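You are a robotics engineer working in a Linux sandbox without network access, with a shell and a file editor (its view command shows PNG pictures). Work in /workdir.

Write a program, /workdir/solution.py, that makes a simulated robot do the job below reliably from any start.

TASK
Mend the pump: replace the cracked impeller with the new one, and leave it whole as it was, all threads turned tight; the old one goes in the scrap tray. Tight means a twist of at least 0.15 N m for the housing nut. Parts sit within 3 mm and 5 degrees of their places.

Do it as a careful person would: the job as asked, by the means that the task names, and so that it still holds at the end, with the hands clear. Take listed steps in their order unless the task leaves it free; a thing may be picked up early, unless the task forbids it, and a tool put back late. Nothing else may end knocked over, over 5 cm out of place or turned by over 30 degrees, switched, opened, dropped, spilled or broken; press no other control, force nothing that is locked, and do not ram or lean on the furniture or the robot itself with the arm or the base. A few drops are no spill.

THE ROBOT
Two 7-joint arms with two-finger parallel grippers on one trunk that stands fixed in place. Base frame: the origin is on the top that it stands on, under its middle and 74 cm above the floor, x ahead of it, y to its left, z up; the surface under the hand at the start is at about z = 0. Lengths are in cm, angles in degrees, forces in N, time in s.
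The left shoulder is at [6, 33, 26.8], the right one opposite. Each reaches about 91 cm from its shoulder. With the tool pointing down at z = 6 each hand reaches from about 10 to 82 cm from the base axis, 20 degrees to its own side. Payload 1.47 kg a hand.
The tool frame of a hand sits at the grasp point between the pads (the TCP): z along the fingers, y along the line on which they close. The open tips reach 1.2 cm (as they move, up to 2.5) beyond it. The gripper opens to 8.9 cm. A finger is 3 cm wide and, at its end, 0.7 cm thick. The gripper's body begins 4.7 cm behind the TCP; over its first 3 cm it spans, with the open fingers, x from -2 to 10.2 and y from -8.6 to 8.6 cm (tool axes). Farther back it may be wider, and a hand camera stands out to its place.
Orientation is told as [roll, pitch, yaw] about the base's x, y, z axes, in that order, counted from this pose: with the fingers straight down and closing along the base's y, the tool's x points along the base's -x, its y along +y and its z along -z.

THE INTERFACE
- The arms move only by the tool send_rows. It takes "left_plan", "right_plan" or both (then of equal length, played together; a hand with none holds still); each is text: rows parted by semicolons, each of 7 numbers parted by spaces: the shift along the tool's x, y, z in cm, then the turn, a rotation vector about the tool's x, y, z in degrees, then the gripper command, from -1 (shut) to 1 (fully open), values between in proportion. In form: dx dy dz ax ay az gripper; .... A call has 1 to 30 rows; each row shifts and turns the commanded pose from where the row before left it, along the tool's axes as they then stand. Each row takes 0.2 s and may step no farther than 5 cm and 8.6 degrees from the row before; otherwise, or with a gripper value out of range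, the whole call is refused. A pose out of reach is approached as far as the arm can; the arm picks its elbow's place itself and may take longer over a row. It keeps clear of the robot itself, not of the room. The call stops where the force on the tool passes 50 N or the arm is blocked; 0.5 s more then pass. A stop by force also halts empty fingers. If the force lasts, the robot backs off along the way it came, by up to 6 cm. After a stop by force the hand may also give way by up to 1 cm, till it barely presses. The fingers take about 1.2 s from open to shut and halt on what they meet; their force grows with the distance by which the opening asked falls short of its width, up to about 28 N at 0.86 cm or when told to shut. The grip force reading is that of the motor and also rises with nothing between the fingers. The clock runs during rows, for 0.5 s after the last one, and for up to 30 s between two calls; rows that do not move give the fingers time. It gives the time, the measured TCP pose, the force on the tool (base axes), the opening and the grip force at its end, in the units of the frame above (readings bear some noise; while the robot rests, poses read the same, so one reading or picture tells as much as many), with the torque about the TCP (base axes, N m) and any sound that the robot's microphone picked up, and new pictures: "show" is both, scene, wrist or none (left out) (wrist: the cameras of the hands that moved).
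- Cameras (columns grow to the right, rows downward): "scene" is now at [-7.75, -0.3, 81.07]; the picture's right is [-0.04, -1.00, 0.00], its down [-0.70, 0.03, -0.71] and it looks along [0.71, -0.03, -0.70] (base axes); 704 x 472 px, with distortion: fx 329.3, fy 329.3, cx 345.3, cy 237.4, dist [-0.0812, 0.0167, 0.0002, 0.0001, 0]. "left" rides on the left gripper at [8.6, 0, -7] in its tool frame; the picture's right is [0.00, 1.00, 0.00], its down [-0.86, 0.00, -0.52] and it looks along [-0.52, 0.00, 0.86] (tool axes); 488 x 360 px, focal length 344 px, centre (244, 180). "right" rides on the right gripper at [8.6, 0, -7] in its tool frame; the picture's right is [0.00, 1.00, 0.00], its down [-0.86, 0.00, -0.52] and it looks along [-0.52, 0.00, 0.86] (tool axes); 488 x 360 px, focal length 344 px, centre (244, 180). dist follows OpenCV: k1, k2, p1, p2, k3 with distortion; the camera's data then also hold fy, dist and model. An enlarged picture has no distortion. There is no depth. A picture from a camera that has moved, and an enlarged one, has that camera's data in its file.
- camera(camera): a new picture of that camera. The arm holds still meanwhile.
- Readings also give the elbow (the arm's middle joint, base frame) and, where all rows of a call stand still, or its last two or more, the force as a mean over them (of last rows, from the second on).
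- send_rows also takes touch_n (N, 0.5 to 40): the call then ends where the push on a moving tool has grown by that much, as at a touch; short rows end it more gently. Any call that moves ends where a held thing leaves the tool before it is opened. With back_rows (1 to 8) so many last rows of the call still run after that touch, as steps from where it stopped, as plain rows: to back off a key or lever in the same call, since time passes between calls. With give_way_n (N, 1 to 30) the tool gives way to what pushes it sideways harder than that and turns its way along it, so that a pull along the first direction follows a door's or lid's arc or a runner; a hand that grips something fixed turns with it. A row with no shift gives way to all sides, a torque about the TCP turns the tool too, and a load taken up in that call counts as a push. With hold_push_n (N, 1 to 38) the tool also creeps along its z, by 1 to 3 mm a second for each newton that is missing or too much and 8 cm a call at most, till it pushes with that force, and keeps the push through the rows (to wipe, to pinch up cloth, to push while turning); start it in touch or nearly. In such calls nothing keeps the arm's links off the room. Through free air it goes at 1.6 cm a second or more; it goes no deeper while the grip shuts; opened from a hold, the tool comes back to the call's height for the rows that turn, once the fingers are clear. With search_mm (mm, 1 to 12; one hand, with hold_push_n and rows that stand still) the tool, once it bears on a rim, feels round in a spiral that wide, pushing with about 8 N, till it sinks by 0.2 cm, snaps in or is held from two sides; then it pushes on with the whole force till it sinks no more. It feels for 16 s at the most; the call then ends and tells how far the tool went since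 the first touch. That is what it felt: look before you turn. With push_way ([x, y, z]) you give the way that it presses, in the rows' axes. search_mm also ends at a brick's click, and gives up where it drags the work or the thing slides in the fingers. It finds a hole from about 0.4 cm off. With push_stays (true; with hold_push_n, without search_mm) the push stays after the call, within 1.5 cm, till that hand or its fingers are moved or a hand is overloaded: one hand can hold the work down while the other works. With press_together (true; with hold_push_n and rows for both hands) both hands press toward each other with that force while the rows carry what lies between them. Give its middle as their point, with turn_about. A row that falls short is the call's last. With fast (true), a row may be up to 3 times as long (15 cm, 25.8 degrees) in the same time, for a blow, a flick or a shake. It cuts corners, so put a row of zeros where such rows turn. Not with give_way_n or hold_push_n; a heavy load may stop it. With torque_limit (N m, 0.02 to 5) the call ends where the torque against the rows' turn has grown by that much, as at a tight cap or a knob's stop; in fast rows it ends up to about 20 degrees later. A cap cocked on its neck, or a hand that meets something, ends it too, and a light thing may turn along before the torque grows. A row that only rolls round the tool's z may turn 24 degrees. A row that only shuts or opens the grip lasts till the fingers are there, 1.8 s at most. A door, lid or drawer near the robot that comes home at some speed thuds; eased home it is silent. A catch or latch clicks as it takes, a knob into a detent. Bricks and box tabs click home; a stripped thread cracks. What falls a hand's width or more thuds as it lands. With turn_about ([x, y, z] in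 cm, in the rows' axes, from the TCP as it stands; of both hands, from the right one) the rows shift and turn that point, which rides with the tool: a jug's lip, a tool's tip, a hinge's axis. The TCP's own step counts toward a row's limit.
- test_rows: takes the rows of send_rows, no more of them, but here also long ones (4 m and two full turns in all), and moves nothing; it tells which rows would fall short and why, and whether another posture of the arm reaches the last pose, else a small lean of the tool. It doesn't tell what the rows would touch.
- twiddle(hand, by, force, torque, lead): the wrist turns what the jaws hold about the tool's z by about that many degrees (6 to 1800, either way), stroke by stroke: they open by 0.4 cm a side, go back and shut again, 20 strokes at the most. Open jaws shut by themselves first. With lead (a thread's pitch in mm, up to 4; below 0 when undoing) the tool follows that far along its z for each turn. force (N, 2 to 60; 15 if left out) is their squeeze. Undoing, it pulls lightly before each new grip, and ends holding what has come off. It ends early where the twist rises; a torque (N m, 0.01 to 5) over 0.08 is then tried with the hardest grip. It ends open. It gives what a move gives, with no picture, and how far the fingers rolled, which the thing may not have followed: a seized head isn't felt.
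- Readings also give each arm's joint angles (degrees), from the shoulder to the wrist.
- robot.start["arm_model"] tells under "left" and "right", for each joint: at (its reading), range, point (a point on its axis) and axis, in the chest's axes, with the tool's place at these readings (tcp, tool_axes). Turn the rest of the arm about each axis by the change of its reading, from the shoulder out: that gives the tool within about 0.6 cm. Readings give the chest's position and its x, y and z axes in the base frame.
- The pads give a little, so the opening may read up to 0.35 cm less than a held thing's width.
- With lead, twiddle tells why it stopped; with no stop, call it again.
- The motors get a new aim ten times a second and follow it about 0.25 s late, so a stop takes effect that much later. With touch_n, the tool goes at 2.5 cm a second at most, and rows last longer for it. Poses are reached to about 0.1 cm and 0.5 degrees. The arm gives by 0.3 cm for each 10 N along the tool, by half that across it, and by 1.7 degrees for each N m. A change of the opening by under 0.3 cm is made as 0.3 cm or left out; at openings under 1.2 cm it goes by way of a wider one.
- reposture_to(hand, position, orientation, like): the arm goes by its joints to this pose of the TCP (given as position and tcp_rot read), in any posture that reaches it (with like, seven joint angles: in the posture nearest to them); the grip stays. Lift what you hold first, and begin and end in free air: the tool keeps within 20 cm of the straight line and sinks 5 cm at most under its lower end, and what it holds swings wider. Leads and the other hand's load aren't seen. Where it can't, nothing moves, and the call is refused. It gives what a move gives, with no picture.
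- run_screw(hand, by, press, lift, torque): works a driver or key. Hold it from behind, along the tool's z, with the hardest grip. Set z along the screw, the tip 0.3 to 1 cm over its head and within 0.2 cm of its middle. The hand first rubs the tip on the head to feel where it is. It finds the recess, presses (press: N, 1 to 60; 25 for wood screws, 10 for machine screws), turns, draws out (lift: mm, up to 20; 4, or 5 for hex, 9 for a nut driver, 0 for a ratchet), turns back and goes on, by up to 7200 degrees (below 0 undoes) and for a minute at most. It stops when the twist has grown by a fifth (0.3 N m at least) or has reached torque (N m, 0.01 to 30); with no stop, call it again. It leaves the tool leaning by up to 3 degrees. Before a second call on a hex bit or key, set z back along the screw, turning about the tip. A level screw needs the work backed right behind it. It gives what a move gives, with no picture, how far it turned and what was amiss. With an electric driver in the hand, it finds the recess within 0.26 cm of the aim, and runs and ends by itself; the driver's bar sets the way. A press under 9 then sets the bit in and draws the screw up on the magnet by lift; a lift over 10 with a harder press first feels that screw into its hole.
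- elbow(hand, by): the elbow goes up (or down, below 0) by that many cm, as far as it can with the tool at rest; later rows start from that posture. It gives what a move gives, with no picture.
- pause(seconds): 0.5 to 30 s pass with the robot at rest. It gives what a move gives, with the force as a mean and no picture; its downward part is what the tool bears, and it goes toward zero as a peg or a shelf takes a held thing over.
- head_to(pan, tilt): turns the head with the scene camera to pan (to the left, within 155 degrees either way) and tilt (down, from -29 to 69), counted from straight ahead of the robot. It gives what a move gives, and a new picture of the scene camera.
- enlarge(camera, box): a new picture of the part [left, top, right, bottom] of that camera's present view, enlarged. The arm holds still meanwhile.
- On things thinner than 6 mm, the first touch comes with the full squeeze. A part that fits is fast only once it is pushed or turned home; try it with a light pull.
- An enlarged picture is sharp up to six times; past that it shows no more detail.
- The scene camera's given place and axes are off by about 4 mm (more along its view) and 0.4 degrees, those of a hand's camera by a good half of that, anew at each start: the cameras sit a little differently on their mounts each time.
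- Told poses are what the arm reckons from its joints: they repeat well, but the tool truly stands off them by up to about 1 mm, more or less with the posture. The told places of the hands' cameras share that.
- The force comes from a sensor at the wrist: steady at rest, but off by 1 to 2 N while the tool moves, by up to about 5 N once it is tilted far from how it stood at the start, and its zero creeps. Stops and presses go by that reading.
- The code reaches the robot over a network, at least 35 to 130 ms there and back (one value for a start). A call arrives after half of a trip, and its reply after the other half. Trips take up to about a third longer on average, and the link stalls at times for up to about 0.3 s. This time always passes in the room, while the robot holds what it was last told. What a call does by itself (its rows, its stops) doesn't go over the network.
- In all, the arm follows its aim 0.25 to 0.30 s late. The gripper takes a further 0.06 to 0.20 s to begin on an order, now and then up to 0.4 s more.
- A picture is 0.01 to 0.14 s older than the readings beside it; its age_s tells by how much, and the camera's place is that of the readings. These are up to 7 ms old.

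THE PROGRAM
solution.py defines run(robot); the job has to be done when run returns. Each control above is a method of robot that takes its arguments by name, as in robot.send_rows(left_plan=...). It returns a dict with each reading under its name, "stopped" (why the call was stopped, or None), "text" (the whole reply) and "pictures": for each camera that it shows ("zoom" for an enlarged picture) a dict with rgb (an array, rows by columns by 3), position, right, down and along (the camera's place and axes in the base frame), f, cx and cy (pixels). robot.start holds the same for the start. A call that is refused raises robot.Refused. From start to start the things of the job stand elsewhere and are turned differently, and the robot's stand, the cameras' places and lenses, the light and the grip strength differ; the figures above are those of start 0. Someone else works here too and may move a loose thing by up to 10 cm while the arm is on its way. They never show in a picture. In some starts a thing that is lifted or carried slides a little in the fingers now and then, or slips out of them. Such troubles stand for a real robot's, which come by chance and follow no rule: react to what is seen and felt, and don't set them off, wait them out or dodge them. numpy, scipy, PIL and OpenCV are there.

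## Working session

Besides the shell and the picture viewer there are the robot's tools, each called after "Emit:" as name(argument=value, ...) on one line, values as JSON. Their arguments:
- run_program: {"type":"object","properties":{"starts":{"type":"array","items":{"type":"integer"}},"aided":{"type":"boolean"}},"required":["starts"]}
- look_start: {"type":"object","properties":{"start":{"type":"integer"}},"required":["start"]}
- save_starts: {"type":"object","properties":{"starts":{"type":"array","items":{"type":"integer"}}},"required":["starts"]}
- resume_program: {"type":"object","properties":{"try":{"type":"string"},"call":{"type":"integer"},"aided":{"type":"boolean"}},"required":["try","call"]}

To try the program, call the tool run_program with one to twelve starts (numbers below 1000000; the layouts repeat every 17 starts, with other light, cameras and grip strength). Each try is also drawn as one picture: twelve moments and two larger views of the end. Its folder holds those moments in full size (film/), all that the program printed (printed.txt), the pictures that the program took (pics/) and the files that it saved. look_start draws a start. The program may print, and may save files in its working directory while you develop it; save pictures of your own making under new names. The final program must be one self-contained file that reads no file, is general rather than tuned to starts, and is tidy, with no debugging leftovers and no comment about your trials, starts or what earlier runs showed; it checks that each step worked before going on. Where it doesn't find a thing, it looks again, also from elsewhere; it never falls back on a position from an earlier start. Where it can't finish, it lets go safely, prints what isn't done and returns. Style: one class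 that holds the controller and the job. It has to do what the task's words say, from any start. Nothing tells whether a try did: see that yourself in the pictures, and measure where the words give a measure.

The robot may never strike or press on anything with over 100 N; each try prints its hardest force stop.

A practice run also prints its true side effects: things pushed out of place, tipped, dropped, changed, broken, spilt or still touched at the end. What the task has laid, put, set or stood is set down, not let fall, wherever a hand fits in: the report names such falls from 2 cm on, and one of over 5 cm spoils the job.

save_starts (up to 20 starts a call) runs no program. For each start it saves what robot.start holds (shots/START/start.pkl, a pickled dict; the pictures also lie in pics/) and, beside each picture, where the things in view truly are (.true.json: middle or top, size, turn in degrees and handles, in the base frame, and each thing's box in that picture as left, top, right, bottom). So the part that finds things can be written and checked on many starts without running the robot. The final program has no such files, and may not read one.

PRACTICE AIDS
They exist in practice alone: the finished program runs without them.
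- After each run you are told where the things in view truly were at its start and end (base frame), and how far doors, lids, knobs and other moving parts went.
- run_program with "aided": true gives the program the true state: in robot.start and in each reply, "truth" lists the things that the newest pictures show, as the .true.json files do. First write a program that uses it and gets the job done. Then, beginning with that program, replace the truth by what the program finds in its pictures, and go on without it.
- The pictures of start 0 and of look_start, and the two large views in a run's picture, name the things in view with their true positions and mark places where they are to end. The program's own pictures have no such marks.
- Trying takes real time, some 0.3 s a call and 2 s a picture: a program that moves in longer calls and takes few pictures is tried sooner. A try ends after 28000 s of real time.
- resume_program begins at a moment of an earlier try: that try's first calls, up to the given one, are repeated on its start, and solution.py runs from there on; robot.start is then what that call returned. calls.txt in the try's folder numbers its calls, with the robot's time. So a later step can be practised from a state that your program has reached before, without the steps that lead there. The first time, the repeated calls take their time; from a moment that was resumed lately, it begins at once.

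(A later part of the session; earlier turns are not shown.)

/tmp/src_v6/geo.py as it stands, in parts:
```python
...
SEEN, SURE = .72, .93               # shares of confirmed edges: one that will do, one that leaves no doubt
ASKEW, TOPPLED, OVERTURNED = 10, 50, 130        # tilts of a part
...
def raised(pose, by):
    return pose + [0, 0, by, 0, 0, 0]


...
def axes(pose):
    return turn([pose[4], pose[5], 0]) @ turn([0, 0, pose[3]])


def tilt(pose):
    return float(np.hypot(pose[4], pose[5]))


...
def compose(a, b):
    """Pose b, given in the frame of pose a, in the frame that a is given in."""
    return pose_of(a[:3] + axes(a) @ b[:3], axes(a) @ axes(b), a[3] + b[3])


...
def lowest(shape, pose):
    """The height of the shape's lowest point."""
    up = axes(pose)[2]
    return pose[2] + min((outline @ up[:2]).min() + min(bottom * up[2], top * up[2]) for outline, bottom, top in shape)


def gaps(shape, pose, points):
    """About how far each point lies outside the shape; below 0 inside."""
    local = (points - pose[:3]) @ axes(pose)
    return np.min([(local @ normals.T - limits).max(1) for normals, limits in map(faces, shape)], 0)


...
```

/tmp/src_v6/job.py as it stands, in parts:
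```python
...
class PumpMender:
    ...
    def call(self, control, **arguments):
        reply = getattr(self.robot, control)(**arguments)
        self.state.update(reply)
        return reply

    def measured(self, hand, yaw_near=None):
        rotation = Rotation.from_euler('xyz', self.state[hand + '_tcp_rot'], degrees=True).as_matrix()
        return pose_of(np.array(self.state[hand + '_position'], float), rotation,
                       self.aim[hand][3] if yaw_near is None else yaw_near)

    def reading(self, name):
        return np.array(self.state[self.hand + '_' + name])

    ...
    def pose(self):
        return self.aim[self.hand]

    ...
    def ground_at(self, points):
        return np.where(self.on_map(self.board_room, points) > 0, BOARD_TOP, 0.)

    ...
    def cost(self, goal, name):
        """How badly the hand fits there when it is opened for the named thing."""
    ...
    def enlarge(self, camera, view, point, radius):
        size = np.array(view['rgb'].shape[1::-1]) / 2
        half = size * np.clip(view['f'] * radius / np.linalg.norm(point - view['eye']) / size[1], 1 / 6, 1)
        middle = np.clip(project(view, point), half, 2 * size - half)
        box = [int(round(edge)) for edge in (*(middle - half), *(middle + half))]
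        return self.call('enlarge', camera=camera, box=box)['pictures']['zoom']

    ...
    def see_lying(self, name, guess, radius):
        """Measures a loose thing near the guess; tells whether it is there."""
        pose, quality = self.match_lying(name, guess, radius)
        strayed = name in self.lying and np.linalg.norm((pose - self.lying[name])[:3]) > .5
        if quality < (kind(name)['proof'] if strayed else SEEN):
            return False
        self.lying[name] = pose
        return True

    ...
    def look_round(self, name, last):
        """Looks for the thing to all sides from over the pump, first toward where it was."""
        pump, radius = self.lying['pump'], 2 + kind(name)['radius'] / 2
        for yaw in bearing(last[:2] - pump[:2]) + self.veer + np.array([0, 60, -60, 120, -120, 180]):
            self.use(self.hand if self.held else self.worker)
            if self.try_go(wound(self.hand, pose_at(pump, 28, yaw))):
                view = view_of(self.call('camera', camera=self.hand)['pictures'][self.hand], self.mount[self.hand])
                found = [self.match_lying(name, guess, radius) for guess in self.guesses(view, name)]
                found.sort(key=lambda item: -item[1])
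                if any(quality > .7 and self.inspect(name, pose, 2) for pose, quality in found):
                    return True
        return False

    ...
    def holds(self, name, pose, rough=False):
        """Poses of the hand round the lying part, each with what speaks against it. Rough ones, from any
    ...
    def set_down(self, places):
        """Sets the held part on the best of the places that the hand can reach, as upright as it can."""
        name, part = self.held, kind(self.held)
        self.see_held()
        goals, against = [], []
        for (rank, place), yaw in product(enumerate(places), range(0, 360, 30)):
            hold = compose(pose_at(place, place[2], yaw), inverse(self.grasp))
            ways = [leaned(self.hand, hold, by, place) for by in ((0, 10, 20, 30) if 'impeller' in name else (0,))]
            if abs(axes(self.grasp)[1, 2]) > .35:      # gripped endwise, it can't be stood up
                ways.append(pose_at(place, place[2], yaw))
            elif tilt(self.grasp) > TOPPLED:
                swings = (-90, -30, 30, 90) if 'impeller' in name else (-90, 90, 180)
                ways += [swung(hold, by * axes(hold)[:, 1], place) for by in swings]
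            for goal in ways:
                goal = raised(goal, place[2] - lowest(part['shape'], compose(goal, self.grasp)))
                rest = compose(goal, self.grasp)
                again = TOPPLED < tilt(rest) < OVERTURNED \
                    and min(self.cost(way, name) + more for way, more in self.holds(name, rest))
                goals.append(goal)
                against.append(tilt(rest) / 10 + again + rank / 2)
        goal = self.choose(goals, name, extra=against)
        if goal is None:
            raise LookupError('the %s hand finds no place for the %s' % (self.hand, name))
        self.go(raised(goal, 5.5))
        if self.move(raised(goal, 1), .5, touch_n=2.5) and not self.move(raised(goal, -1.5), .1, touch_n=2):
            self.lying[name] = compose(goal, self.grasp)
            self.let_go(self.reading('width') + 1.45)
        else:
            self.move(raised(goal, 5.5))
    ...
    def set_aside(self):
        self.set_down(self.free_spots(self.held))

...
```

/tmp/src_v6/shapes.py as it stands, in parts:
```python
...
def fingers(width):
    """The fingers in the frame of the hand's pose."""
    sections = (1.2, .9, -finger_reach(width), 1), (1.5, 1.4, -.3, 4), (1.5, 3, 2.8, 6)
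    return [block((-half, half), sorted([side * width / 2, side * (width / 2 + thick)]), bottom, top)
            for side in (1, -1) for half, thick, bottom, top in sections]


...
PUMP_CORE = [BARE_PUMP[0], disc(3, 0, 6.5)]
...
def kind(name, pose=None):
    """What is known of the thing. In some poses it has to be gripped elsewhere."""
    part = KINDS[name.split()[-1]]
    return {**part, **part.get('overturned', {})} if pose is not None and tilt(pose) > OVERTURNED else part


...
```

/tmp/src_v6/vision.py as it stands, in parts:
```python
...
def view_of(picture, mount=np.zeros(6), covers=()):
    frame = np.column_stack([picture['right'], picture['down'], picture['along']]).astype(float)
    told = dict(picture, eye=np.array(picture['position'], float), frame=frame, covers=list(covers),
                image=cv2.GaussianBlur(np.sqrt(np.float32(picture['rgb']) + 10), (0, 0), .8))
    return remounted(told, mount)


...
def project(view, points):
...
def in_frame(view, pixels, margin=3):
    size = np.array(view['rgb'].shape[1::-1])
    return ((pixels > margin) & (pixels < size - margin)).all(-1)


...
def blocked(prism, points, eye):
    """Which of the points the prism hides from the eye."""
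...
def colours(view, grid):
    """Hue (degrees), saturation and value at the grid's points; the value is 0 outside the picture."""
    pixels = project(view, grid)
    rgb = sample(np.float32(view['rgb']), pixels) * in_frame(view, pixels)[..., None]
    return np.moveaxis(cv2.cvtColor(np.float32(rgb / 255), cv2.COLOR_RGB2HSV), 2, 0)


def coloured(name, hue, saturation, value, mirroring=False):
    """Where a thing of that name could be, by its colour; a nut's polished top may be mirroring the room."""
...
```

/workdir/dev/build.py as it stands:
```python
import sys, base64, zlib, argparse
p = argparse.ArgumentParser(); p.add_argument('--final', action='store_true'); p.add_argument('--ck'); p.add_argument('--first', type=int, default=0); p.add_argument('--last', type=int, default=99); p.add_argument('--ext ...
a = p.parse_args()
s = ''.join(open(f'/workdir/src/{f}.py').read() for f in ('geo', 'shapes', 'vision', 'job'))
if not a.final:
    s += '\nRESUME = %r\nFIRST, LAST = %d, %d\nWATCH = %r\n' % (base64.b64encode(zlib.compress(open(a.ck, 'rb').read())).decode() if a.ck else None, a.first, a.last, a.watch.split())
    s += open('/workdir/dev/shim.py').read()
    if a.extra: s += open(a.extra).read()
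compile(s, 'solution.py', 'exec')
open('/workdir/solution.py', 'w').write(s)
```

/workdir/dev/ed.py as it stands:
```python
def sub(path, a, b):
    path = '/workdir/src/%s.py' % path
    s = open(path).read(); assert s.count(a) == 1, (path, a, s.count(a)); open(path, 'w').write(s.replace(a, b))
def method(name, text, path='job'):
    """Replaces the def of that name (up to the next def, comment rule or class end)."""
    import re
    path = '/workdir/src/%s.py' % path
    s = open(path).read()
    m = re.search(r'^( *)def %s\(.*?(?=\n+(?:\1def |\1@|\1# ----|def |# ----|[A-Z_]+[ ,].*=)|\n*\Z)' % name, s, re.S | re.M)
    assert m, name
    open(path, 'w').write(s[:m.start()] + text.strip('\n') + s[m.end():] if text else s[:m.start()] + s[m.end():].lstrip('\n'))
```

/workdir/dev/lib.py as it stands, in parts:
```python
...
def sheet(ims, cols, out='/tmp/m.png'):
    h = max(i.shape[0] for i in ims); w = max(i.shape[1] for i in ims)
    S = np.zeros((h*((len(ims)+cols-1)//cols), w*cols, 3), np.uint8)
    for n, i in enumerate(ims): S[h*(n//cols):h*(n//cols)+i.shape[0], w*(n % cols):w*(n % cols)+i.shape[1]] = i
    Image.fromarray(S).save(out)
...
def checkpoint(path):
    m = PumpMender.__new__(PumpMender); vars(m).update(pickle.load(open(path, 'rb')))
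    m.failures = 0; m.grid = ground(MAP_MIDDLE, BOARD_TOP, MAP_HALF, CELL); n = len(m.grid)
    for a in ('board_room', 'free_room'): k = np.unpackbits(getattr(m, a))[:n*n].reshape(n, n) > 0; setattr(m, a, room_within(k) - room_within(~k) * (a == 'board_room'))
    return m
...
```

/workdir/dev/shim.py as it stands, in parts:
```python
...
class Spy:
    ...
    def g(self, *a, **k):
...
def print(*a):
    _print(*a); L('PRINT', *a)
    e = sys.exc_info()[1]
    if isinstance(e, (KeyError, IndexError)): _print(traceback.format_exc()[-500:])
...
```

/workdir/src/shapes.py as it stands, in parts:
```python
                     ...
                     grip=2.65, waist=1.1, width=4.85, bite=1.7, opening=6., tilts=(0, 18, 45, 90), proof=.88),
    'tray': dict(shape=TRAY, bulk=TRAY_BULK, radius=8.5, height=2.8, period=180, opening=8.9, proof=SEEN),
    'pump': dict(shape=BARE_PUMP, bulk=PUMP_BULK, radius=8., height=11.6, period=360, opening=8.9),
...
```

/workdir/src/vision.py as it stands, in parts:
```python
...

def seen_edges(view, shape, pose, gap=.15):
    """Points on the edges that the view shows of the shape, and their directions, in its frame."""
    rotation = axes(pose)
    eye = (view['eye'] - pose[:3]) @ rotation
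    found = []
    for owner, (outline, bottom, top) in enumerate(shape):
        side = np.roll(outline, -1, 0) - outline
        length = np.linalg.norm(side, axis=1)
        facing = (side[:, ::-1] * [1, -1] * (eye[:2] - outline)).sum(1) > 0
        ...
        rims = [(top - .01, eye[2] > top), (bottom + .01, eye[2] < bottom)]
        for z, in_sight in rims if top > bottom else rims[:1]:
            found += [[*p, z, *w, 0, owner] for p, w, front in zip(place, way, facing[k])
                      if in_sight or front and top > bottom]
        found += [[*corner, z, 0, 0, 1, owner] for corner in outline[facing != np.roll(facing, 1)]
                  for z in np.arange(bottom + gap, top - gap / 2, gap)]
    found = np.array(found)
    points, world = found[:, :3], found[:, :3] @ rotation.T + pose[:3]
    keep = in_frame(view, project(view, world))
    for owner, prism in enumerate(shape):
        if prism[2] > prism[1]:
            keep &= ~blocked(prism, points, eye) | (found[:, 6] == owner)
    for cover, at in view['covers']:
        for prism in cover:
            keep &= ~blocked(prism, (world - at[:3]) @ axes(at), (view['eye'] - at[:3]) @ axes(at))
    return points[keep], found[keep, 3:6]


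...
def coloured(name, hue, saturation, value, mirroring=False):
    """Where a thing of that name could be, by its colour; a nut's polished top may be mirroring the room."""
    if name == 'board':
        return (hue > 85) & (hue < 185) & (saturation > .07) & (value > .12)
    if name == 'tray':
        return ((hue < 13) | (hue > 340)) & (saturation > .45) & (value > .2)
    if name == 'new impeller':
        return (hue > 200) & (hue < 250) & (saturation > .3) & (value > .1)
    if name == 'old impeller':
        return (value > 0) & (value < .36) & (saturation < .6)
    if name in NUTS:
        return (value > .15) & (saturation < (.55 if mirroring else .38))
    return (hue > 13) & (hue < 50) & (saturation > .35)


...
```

View /tmp/m.png

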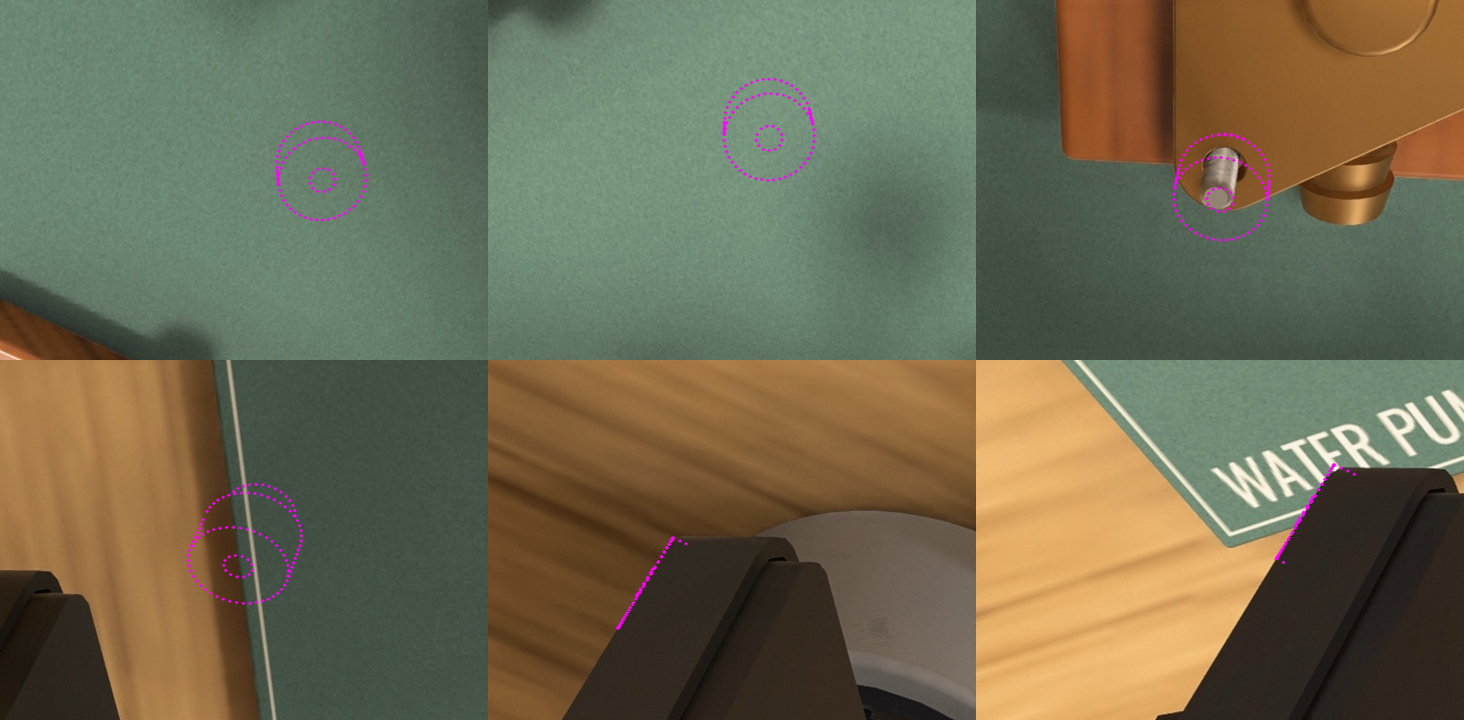

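```bash
cd /workdir && k=$(grep -n "== step 8" runs/039_start311/log.txt | cut -d: -f1); sed -n "$k,\$p" runs/039_start311/log.txt | grep "match\|goal\|PRINT\|== step" | cut -c1-130 | head -42; cat > /tmp/a.py <<'E'
exec(open('/workdir/dev/lib.py').read())
m=checkpoint('runs/039_start311/ck08.pkl'); print({k:v.round(1) for k,v in m.lying.items()})
ims=[np.array(Image.open('runs/039_start311/pics/%s.png'%p).convert('RGB')) for p in ('532_left','1095_scene','1071_left','1618_left')]
sheet(ims,2)
E
python3 /tmp/a.py
```

```text
== step 8 run the first nut down call 458 clock 683.1
    goal [ 44.     1.    15.92 120.     0.     0.  ] cost 0.0
    match 56 first nut r 3 [ 44.1    1.11   0.92 271.84   0.     0.  ] q 0.96 moved [0.1  0.11 0.  ] 0.0s n 1
    goal [44.1   1.11  4.02 91.84  0.    0.  ] cost 0.048
    match 57 first nut r 1 [ 45.04   1.4    0.92 272.01   0.     0.  ] q 0.19 moved [0.95 0.28 0.  ] 0.1s n 1
    match 58 first nut r 1 [ 45.1    1.55   1.61 330.67 -31.35 -55.79] q 0.22 moved [1.   0.44 0.69] 1.7s n 34
PRINT To run the first nut down: the first nut is not where it was seen.
    goal [44.1   1.11 15.92 30.    0.    0.  ] cost 0.0
    match 59 first nut r 3 [ 45.92   2.76   0.92 272.42   0.     0.  ] q 0.25 moved [1.82 1.65 0.  ] 0.0s n 1
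    match 60 first nut r 3 [ 45.29   3.     1.61 168.09  13.2   62.62] q 0.41 moved [1.2  1.89 0.69] 1.2s n 34
    goal [ 44.1    1.11  15.92 240.     0.     0.  ] cost 0.0
    match 61 first nut r 3 [ 46.62   1.61   0.92 271.24   0.     0.  ] q 0.35 moved [2.52 0.49 0.  ] 0.0s n 1
    match 62 first nut r 3 [ 45.76   2.33   2.   180.13  -0.21  90.  ] q 0.62 moved [1.66 1.22 1.08] 1.0s n 34
    match 63 first nut r 2.6 [40.41  9.84  0.9   3.08  0.    0.  ] q 0.96 moved [-0.38 -0.09  0.  ] 0.1s n 1
    match 64 first nut r 2.6 [52.29 13.16  0.    3.46  0.    0.  ] q 0.58 moved [0.99 0.96 0.  ] 0.0s n 1
    match 65 first nut r 2.6 [ 50.45  12.92   1.61 184.46  -4.97  63.81] q 0.69 moved [-0.84  0.73  1.59] 1.7s n 68
    match 66 first nut r 2.6 [71.75  0.42  0.   -1.35  0.    0.  ] q 0.33 moved [ 2.11 -1.31  0.  ] 0.0s n 1
    match 67 first nut r 2.6 [67.5   1.23  0.71 87.01 63.91 -3.34] q 0.50 moved [-2.11 -0.51  0.69] 0.9s n 34
    match 68 first nut r 2.6 [64.63  0.39  0.   -2.69  0.    0.  ] q 0.38 moved [-0.74 -1.77  0.  ] 0.1s n 1
    match 69 first nut r 2.6 [63.94  1.23  0.71 87.63 63.95 -2.64] q 0.59 moved [-1.41 -0.93  0.69] 1.3s n 34
    match 70 first nut r 2.6 [ 43.5  -38.92   0.    -0.23   0.     0.  ] q 0.12 moved [-2.44 -1.33  0.  ] 0.0s n 1
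    match 71 first nut r 2.6 [ 44.34 -35.26   0.71 188.47  -9.42  63.3 ] q 0.22 moved [-1.58  2.3   0.69] 1.3s n 34
    goal [40.41  9.84 14.9   0.    0.    0.  ] cost 0.028
    match 72 first nut r 2 [40.4   9.8   0.9   2.19  0.    0.  ] q 0.97 moved [-0.01 -0.04  0.  ] 0.0s n 1
    goal [ 40.4    9.8    4.   262.19   0.     0.  ] cost 0.131
    match 73 first nut r 1 [40.41  9.76  0.9   2.76  0.    0.  ] q 0.98 moved [ 0.01 -0.04  0.  ] 0.1s n 1
    match 74 first nut r 0.8 [40.38  9.73  3.85  3.98  1.16  0.07] q 0.98 moved [ 0.04 -0.03 -0.01] 0.1s n 3
    goal [35.66  0.05 13.7  80.16  0.    0.  ] cost 0.0
    match 75 pump r 2 [31.06  0.02  0.9   0.14  0.    0.  ] q 0.90 moved [-0.   -0.02  0.  ] 0.4s n 1
    match 76 first nut r 0.8 [  31.57    2.96   18.82 -173.15   -2.04   -0.03] q 0.99 moved [ 0.02 -0.15  0.08] 0.1s n 3
    match 77 first nut r 0.8 [  35.65    0.02   14.77 -172.85   -1.71    0.55] q 1.00 moved [0.01 0.01 0.02] 0.1s n 3
    match 78 first nut r 0.8 [  35.68   -0.01   13.13 -172.89   -1.74    0.09] q 1.00 moved [ 0.01 -0.04  0.02] 0.0s n 3
    goal [35.66  0.03 13.7  90.14  0.    0.  ] cost 0.0
    match 79 pump r 2 [31.05  0.05  0.9   0.37  0.    0.  ] q 0.89 moved [-0.01  0.03  0.  ] 0.4s n 1
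    match 80 first nut r 0.6 [35.65  0.06 10.6  -0.88 -0.93  0.2 ] q 0.98 moved [ 0.   -0.01  0.  ] 0.1s n 4
== step 9 run the second nut down call 602 clock 910.5
    goal [44.   -7.   15.92 90.    0.    0.  ] cost 0.0
    match 81 second nut r 3 [ 43.96  -6.9    0.92 269.92   0.     0.  ] q 0.97 moved [-0.04  0.1   0.  ] 0.0s n 1
    goal [43.96 -6.9   4.02 89.92  0.    0.  ] cost 0.0
    match 82 second nut r 1 [ 43.98  -6.9    0.92 268.56   0.     0.  ] q 1.00 moved [ 0.02 -0.    0.  ] 0.0s n 1
    match 83 second nut r 0.8 [ 44.03  -6.98   3.9  270.25  -1.49   0.16] q 0.97 moved [-0.02 -0.05  0.01] 0.0s n 3
    goal [ 28.72   4.02  13.7  120.37   0.     0.  ] cost 0.0
{'pump': array([31.1,  0. ,  0.9,  0.2,  0. ,  0. ]), 'tray': array([39. , 21.6,  0.9,  0.2,  0. ,  0. ]), 'first nut': array([ 44. ,   1. ,   0.9, 270. ,   0. ,   0. ]), 'second nut': array([ 44. ,  -7. ,   0.9, 270. ,   0. ,   0. ]), 'third nut': array([ 32. , -15. ,   0.9, 120. ,   0. ,   0. ]), 'old impeller': array([ 39. ,  21.6,   1.3, -29.9,   0.1,   0.6])}
```

View /tmp/m.png

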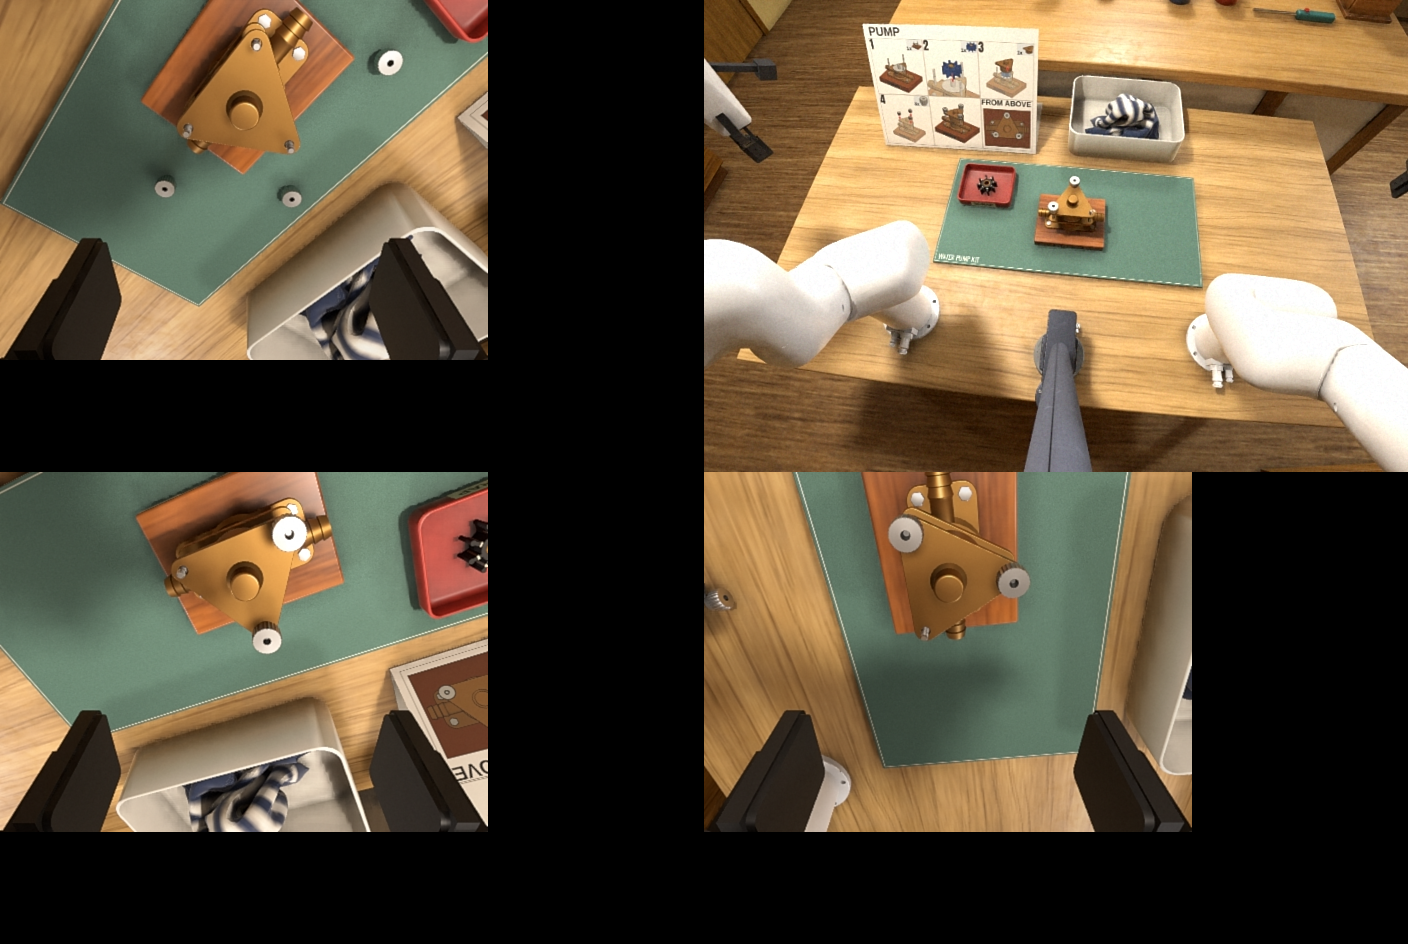

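```bash
cd /workdir && awk '/^== step 9/,/^== step 10/' runs/039_start311/log.txt | grep -c send; grep -n "heard" runs/039_start311/log.txt | cut -c1-220; awk '/^== step 9/,/match 90/' runs/039_start311/log.txt | grep " send " | awk '{gsub(/[\[\],]/,""); if ($7<12.5 || $7>15) print}' | cut -c1-130; ls runs/039_start311/film
```

```text
78
   605 send 912.7 l 43.98 -6.99 20.02 0.1 0.2 90.1 F -0.4 -0.3 -0.3 Tz 0.0 w 8.88 j7 -40.7   
   606 send 915.2 l 43.99 -6.98 16.0 0.1 0.2 90.1 F -0.3 -0.3 0.1 Tz 0.0 w 8.88 j7 -40.1  {'touch_n': 12} 
   610 send 919.7 l 43.95 -6.9 9.53 0.1 0.2 90.1 F -0.2 -0.4 0.1 Tz 0.01 w 4.2 j7 -38.9  {'touch_n': 12} 
   613 send 921.6 l 43.96 -6.94 8.02 0.1 0.2 89.6 F 0.1 -0.2 -0.2 Tz 0.02 w 4.2 j7 -39.0  {'touch_n': 12} 
   614 send 923.9 l 44.03 -6.87 4.27 -0.4 -0.4 89.6 F -0.2 -0.2 -0.2 Tz 0.01 w 4.2 j7 -37.5  {'touch_n': 6} 
   615 send 924.7 l 44.02 -6.88 4.02 -0.4 -0.4 89.6 F -0.2 -0.5 -0.1 Tz 0.0 w 4.2 j7 -37.4  {'touch_n': 6} 
   616 send 926.4 l 44.03 -6.88 4.05 -0.4 -0.3 89.6 F -0.3 -0.5 0.0 Tz 0.0 w 2.28 j7 -37.4   
   617 send 927.6 l 44.03 -6.91 7.02 -0.4 -0.3 89.6 F 0.0 -0.2 -0.7 Tz 0.0 w 2.28 j7 -38.0 foot -6.71  
   621 send 931.5 l 29.49 2.61 21.99 -0.2 0.0 120.0 F -0.2 -0.4 -0.4 Tz 0.0 w 2.28 j7 -11.1 foot 8.28  
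   625 send 933.2 l 29.16 3.33 20.15 -0.2 0.0 120.6 F -0.3 -0.3 -0.6 Tz 0.0 w 2.28 j7 -10.9 foot 6.44  
   626 send 935.0 l 28.7 4.03 17.88 -0.2 0.0 120.5 F -0.4 -0.4 -0.4 Tz 0.01 w 2.28 j7 -11.2 foot 4.17 {'touch_n': 12} 
   629 send 936.9 l 28.73 4.03 16.16 -0.2 -0.1 120.0 F -0.2 -0.4 -0.4 Tz 0.0 w 2.28 j7 -11.4 foot 2.48 {'touch_n': 12} 
   632 send 938.5 l 28.75 3.9 15.41 -0.7 -2.3 120.8 F -0.2 -0.4 -0.4 Tz -0.01 w 2.28 j7 -9.1 foot 1.70 {'touch_n': 12} 
   701 send 1060.0 l 28.75 3.92 18.22 0.1 -0.1 52.8 F 0.0 -0.1 -0.1 Tz 0.01 w 3.36 j7 -77.9   
   704 send 1063.5 l 29.52 2.54 22.01 0.0 0.0 120.1 F 0.1 -0.1 -0.3 Tz 0.0 w 8.88 j7 -12.5   
   707 send 1066.8 l 28.74 4.03 18.21 0.0 0.0 120.1 F 0.0 -0.1 -0.1 Tz 0.0 w 8.88 j7 -13.3  {'touch_n': 12} 
   711 send 1069.3 l 32.06 -15.02 19.96 -0.1 -0.2 120.1 F -0.2 0.0 -0.5 Tz 0.0 w 8.88 j7 7.4   
   712 send 1071.8 l 32.06 -14.97 15.92 0.0 0.0 120.1 F -0.2 -0.2 0.1 Tz -0.01 w 8.88 j7 8.3  {'touch_n': 12} 
00_0s.png
01_77s.png
02_129s.png
03_262s.png
04_507s.png
05_785s.png
06_972s.png
07_1277s.png
08_1674s.png
09_2075s.png
10_2187s.png
11_2550s.png
```

```bash
cd /workdir && cat > /tmp/a.py <<'E'
exec(open('/workdir/dev/lib.py').read())
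ims=[np.array(Image.open('runs/039_start311/film/%s.png'%p).convert('RGB').resize((720,480))) for p in ('05_785s','06_972s','07_1277s','08_1674s')]
sheet(ims,2)
E
python3 /tmp/a.py; awk '/^== step 8/,/^== step 9/' runs/039_start311/log.txt | grep " send " | sed -n 1,24p | cut -c1-130
```

```text
   461 send 686.5 l [44.11, 1.06, 19.98] [0.0, -0.1, 120.1] F [0.0, -0.2, -0.4] Tz 0.01 w 8.88 j7 -17.2   
   462 send 689.1 l [44.05, 1.05, 15.9] [-0.2, 0.0, 120.1] F [-0.3, -0.3, 0.2] Tz 0.01 w 8.88 j7 -15.9  {'touch_n': 12} 
   466 send 691.8 l [44.12, 1.13, 19.99] [-0.1, 0.2, 92.1] F [-0.2, -0.1, -0.1] Tz 0.01 w 4.15 j7 -45.4   
   467 send 697.0 l [44.09, 1.08, 9.52] [0.0, 0.1, 91.8] F [-0.1, -0.4, 0.0] Tz 0.0 w 4.15 j7 -41.4  {'touch_n': 12} 
   472 send 701.4 l [44.1, 1.09, 20.05] [0.1, 0.1, 30.1] F [-0.1, -0.1, -0.1] Tz 0.02 w 8.88 j7 -106.7   
   473 send 703.9 l [44.1, 1.16, 15.92] [0.1, 0.1, 30.3] F [0.1, -0.2, -0.1] Tz 0.02 w 8.83 j7 -105.1  {'touch_n': 12} 
   477 send 711.4 l [44.12, 1.11, 20.08] [-0.1, -0.3, -119.8] F [-0.1, -0.1, -0.2] Tz 0.01 w 8.88 j7 101.6   
   478 send 714.0 l [44.09, 1.12, 15.95] [-0.2, -0.3, -120.0] F [-0.1, -0.4, 0.1] Tz 0.0 w 8.88 j7 102.2  {'touch_n': 12} 
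   481 send 721.8 l [33.93, -0.09, 28.28] [0.0, 0.0, 16.1] F [-0.2, -0.2, -0.1] Tz 0.0 w 8.88 j7 -116.4   
   482 send 724.8 l [31.05, 0.02, 27.98] [0.0, 0.0, -50.2] F [-0.4, -0.3, -0.1] Tz 0.0 w 8.88 j7 -175.4   
   491 send 732.5 l [40.37, 9.92, 19.98] [0.1, 0.1, -0.1] F [-0.2, -0.2, -0.1] Tz 0.01 w 8.88 j7 -143.9   
   492 send 735.5 l [40.41, 9.88, 14.9] [0.1, 0.0, 0.3] F [-0.3, -0.3, 0.1] Tz 0.01 w 8.83 j7 -144.5  {'touch_n': 12} 
   496 send 743.2 l [40.41, 9.85, 20.06] [0.0, 0.1, -130.3] F [-0.1, -0.2, -0.2] Tz 0.01 w 4.25 j7 83.9   
   497 send 744.7 l [40.37, 9.86, 20.01] [0.0, 0.1, -97.8] F [-0.5, -0.1, 0.0] Tz 0.0 w 4.25 j7 116.0   
   498 send 749.8 l [40.39, 9.85, 9.52] [0.0, 0.2, -98.0] F [-0.3, -0.3, 0.1] Tz 0.01 w 4.25 j7 116.3  {'touch_n': 12} 
   501 send 751.5 l [40.42, 9.82, 8.02] [0.0, 0.1, -98.0] F [-0.2, -0.2, 0.1] Tz 0.02 w 4.25 j7 116.4  {'touch_n': 12} 
   502 send 753.7 l [40.39, 9.8, 4.31] [0.0, 0.2, -97.5] F [-0.1, -0.3, 0.0] Tz 0.01 w 4.25 j7 117.5  {'touch_n': 6} 
   503 send 754.5 l [40.41, 9.77, 4.0] [0.0, 0.2, -97.5] F [-0.4, -0.4, 0.0] Tz 0.01 w 4.25 j7 117.5  {'touch_n': 6} 
   504 send 756.0 l [40.41, 9.77, 4.02] [0.0, 0.2, -97.5] F [-0.6, -0.2, 0.4] Tz 0.01 w 2.23 j7 117.5   
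   505 send 757.2 l [40.34, 9.77, 6.98] [0.0, 0.1, -97.5] F [-0.2, -0.2, -0.8] Tz 0.0 w 2.23 j7 117.2 foot -6.74  
   509 send 764.3 l [31.57, 2.99, 21.91] [-0.2, 0.0, 80.7] F [-0.2, -0.4, -0.1] Tz 0.0 w 2.23 j7 -48.7 foot 8.14  
   513 send 766.5 l [35.77, -0.01, 19.93] [0.3, 0.2, 80.2] F [-0.2, -0.3, -0.6] Tz 0.0 w 2.23 j7 -51.9 foot 6.23  
   514 send 768.3 l [35.67, -0.01, 17.85] [0.3, 0.1, 80.2] F [-0.3, -0.3, -0.1] Tz 0.02 w 2.23 j7 -51.9 foot 4.15 {'touch_n': 12} 
   517 send 770.2 l [35.66, -0.03, 16.19] [-0.2, 0.0, 80.2] F [-0.2, -0.2, -0.2] Tz 0.01 w 2.23 j7 -51.6 foot 2.51 {'touch_n': 12}
```

View /tmp/m.png

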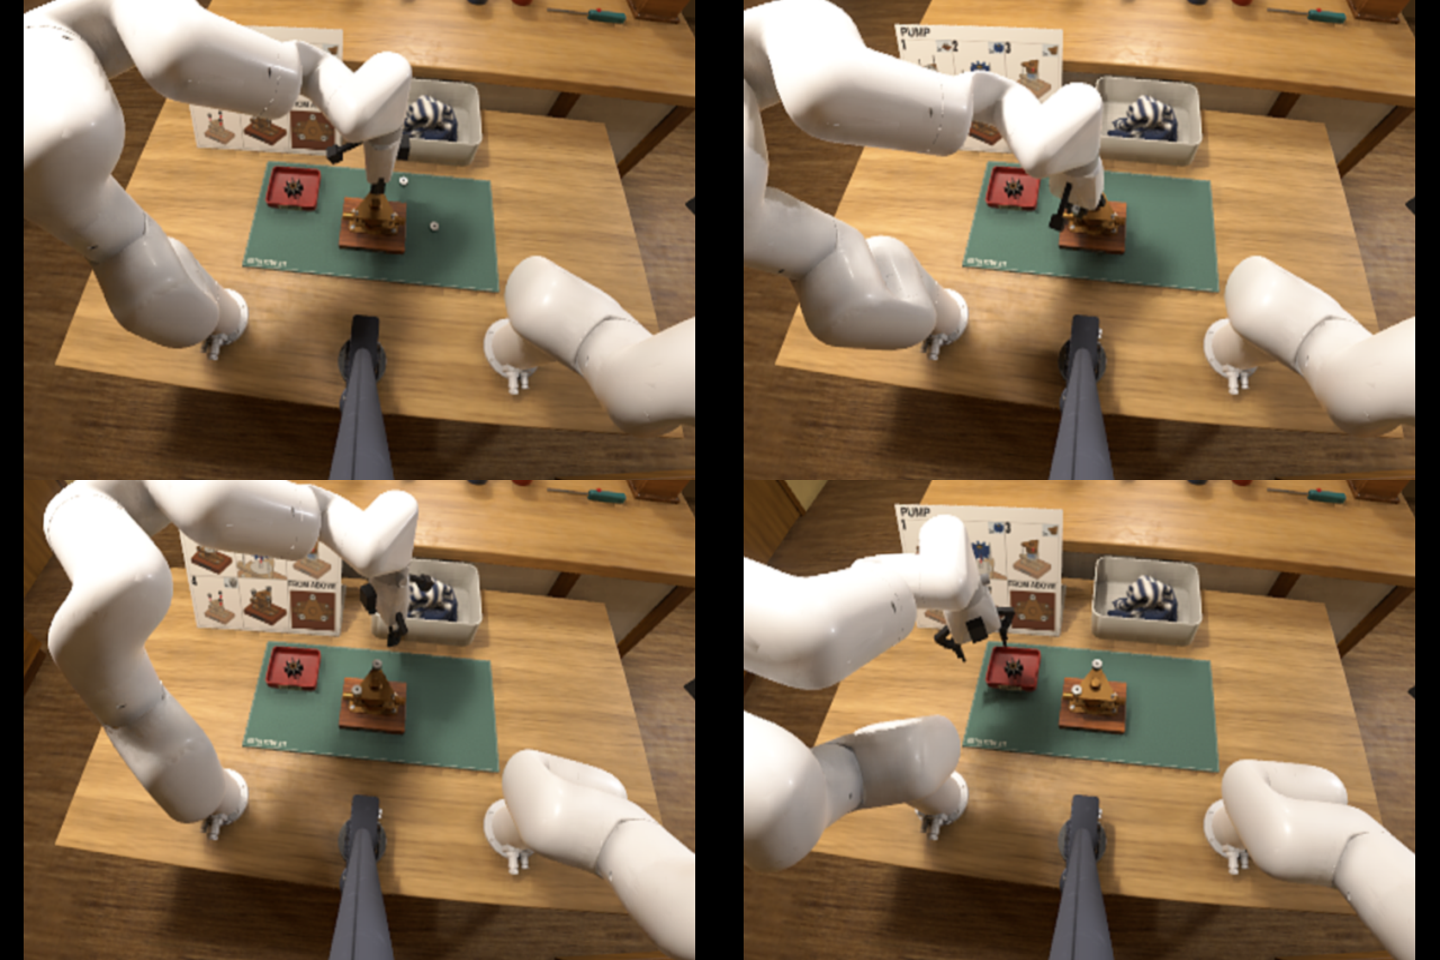

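```bash
cd /workdir && cat > /tmp/e.py <<'E'
exec(open('/workdir/dev/ed.py').read())
sub('vision', """    for cover, at in view['covers']:
        for prism in cover:
            keep &= ~blocked(prism, (world - at[:3]) @ axes(at), (view['eye'] - at[:3]) @ axes(at))
    return points[keep], found[keep, 3:6]
""", """    return points[keep], found[keep, 3:6]
""")
sub('vision', "    keep = in_frame(view, project(view, world))\n", "    keep = in_frame(view, project(view, world)) & ~hidden(view, world)\n")
sub('vision', """def seen_edges(view, shape, pose, gap=.15):""", """def hidden(view, points):
    \"\"\"Which of the points lie behind the view's covers.\"\"\"
    behind = np.zeros(len(points), bool)
    for cover, at in view['covers']:
        for prism in cover:
            behind |= blocked(prism, (points - at[:3]) @ axes(at), (view['eye'] - at[:3]) @ axes(at))
    return behind


def seen_edges(view, shape, pose, gap=.15):""")
sub('vision', "a nut's polished top may be mirroring the room.", "a nut's or the tray's gloss may be mirroring the room.")
sub('vision', "& (saturation > .45) & (value > .2)", "& (saturation > (.25 if mirroring else .45)) & (value > .2)")
sub('shapes', "opening=8.9, proof=SEEN)", "opening=8.9, proof=.55)")
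sub('job', """        if quality < (kind(name)['proof'] if strayed else SEEN):
""", """        if quality < min(kind(name)['proof'], 1 if strayed else SEEN):
""")
sub('job', """        return gaps(PUMP_CORE, self.lying['pump'], middle[None])[0] > part['height'] / 2 - .8 \\
            and coloured(name, *colours(view, patch), mirroring=True).mean() > .25
""", """        shown = coloured(name, *colours(view, patch), mirroring=True).ravel() & ~hidden(view, patch.reshape(-1, 3))
        return shown.mean() > .25 and gaps(PUMP_CORE, self.lying['pump'], middle[None])[0] > part['height'] / 2 - .8
""")
method('look', '''
    def hand_view(self, picture):
        return view_of(picture, self.mount.get(self.hand, np.zeros(6)),
                       [(fingers(self.reading('width')), self.measured(self.hand))])

    def look(self, middle, radius):
        """An enlarged view from the hand's camera of what lies within the radius of a point."""
        pose, (lens, taken_at) = self.measured(self.hand), self.lens[self.hand]
        point = axes(taken_at) @ ((middle - pose[:3]) @ axes(pose)) + taken_at[:3]
        return self.hand_view(self.enlarge(self.hand, lens, point, radius))
''')
sub('job', "view = view_of(self.call('camera', camera=self.hand)['pictures'][self.hand], self.mount[self.hand])", "view = self.hand_view(self.call('camera', camera=self.hand)['pictures'][self.hand])")
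sub('job', """                rest = compose(goal, self.grasp)
                again = TOPPLED < tilt(rest) < OVERTURNED \\
                    and min(self.cost(way, name) + more for way, more in self.holds(name, rest))
                goals.append(goal)
                against.append(tilt(rest) / 10 + again + rank / 2)
""", """                rest, gap = compose(goal, self.grasp), max(0, place[2] + .1 - lowest(tips, goal))
                again = 0 if tilt(rest) < TOPPLED else 30 if tilt(rest) > OVERTURNED \\
                    else 5 + min(self.cost(way, name) + more for way, more in self.holds(name, rest))
                goals.append(raised(goal, gap))
                against.append(tilt(rest) / 10 + again + 8 * gap + rank / 2)
""")
sub('job', """        goals, against = [], []
""", """        goals, against, tips = [], [], fingers(self.reading('width'))[::3]
""")
E
python3 /tmp/e.py; cat > /tmp/a.py <<'E'
exec(open('/workdir/dev/lib.py').read())
def trial(ck, hand, name, grasp, width):
    m = checkpoint(ck); m.hand=hand; m.snags=[]; m.lying.pop(name,None); m.held=name; m.grasp=np.array(grasp)
    m.state={hand+'_width':width}; m.see_held=lambda:None; m.way_to=lambda g:[1]
    def go(g):
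        r=compose(g,m.grasp); print(name,'goal',g.round(1),'cost %.1f'%m.cost(raised(g,-5.5),name),'rest tilt %.0f'%tilt(r),'gap %.2f'%(lowest(kind(name)['shape'],r)-5.5-m.ground_at(r))); raise KeyError
    m.go=go; t=time.time()
    try: m.set_aside()
    except KeyError: print('%.1fs'%(time.time()-t))
trial('runs/039_start305/ck08.pkl','left','first nut',[0.35,0.01,-1.46,335.31,1.58,-150.38],2.2)
trial('runs/039_start305/ck08.pkl','left','first nut',[0.07,0.04,-3.23,4.14,0,0],2.2)
trial('runs/037_start149/ck06.pkl','left','new impeller',[1.05,0.02,-1.17,-22.47,-0.2,-59.67],4.8)
trial('runs/037_start149/ck06.pkl','left','new impeller',[0,0,-2.65,-22.47,0,0],4.8)
E
python3 /tmp/a.py; grep "grasp" runs/039_start308/log.txt | awk '{print $NF}' | tr '\n' ' ' | cut -c1-900
```

```text
first nut goal [ 37.5  -8.    8.8 115.6 -54.3 -26.5] cost 6.8 rest tilt 90 gap 0.30
3.2s
first nut goal [ 38.  -15.1   9.6  55.9   0.    0. ] cost 0.6 rest tilt 0 gap 0.00
0.2s
new impeller goal [ 44.1 -19.3   9.1 112.4 -27.5 -11.2] cost 3.0 rest tilt 30 gap 0.03
6.8s
new impeller goal [ 44.  -19.    9.   22.5   0.    0. ] cost 0.0 rest tilt 0 gap 0.00
0.5s
] ] ] ] ] ] ] ] ] ] ] ] ] ] ] -151.14] ] -150.98] -150.96] -150.89] -150.97] -150.83] -150.77] -151.35] -151.19] -150.55] -150.53] -151.67] -151.94] -150.09] -150.18] -151.71] -151.74] -151.49] -151.51] -151.11] -151.18] -62.39] -62.15] ] ] ] ] ] -2.84] -0.01] ] ] ] ] ] ] 
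```

```bash
cd /workdir && ls && wc -l src/*.py && python3 dev/build.py && wc -l solution.py && awk 'length>120{print FILENAME": "FNR": "length}' src/*.py
```

```text
dev
pics
runs
shots
solution.py
src
start0
  255 src/geo.py
  928 src/job.py
  101 src/shapes.py
  231 src/vision.py
 1515 total
1606 solution.py
src/job.py: 539: 121
```

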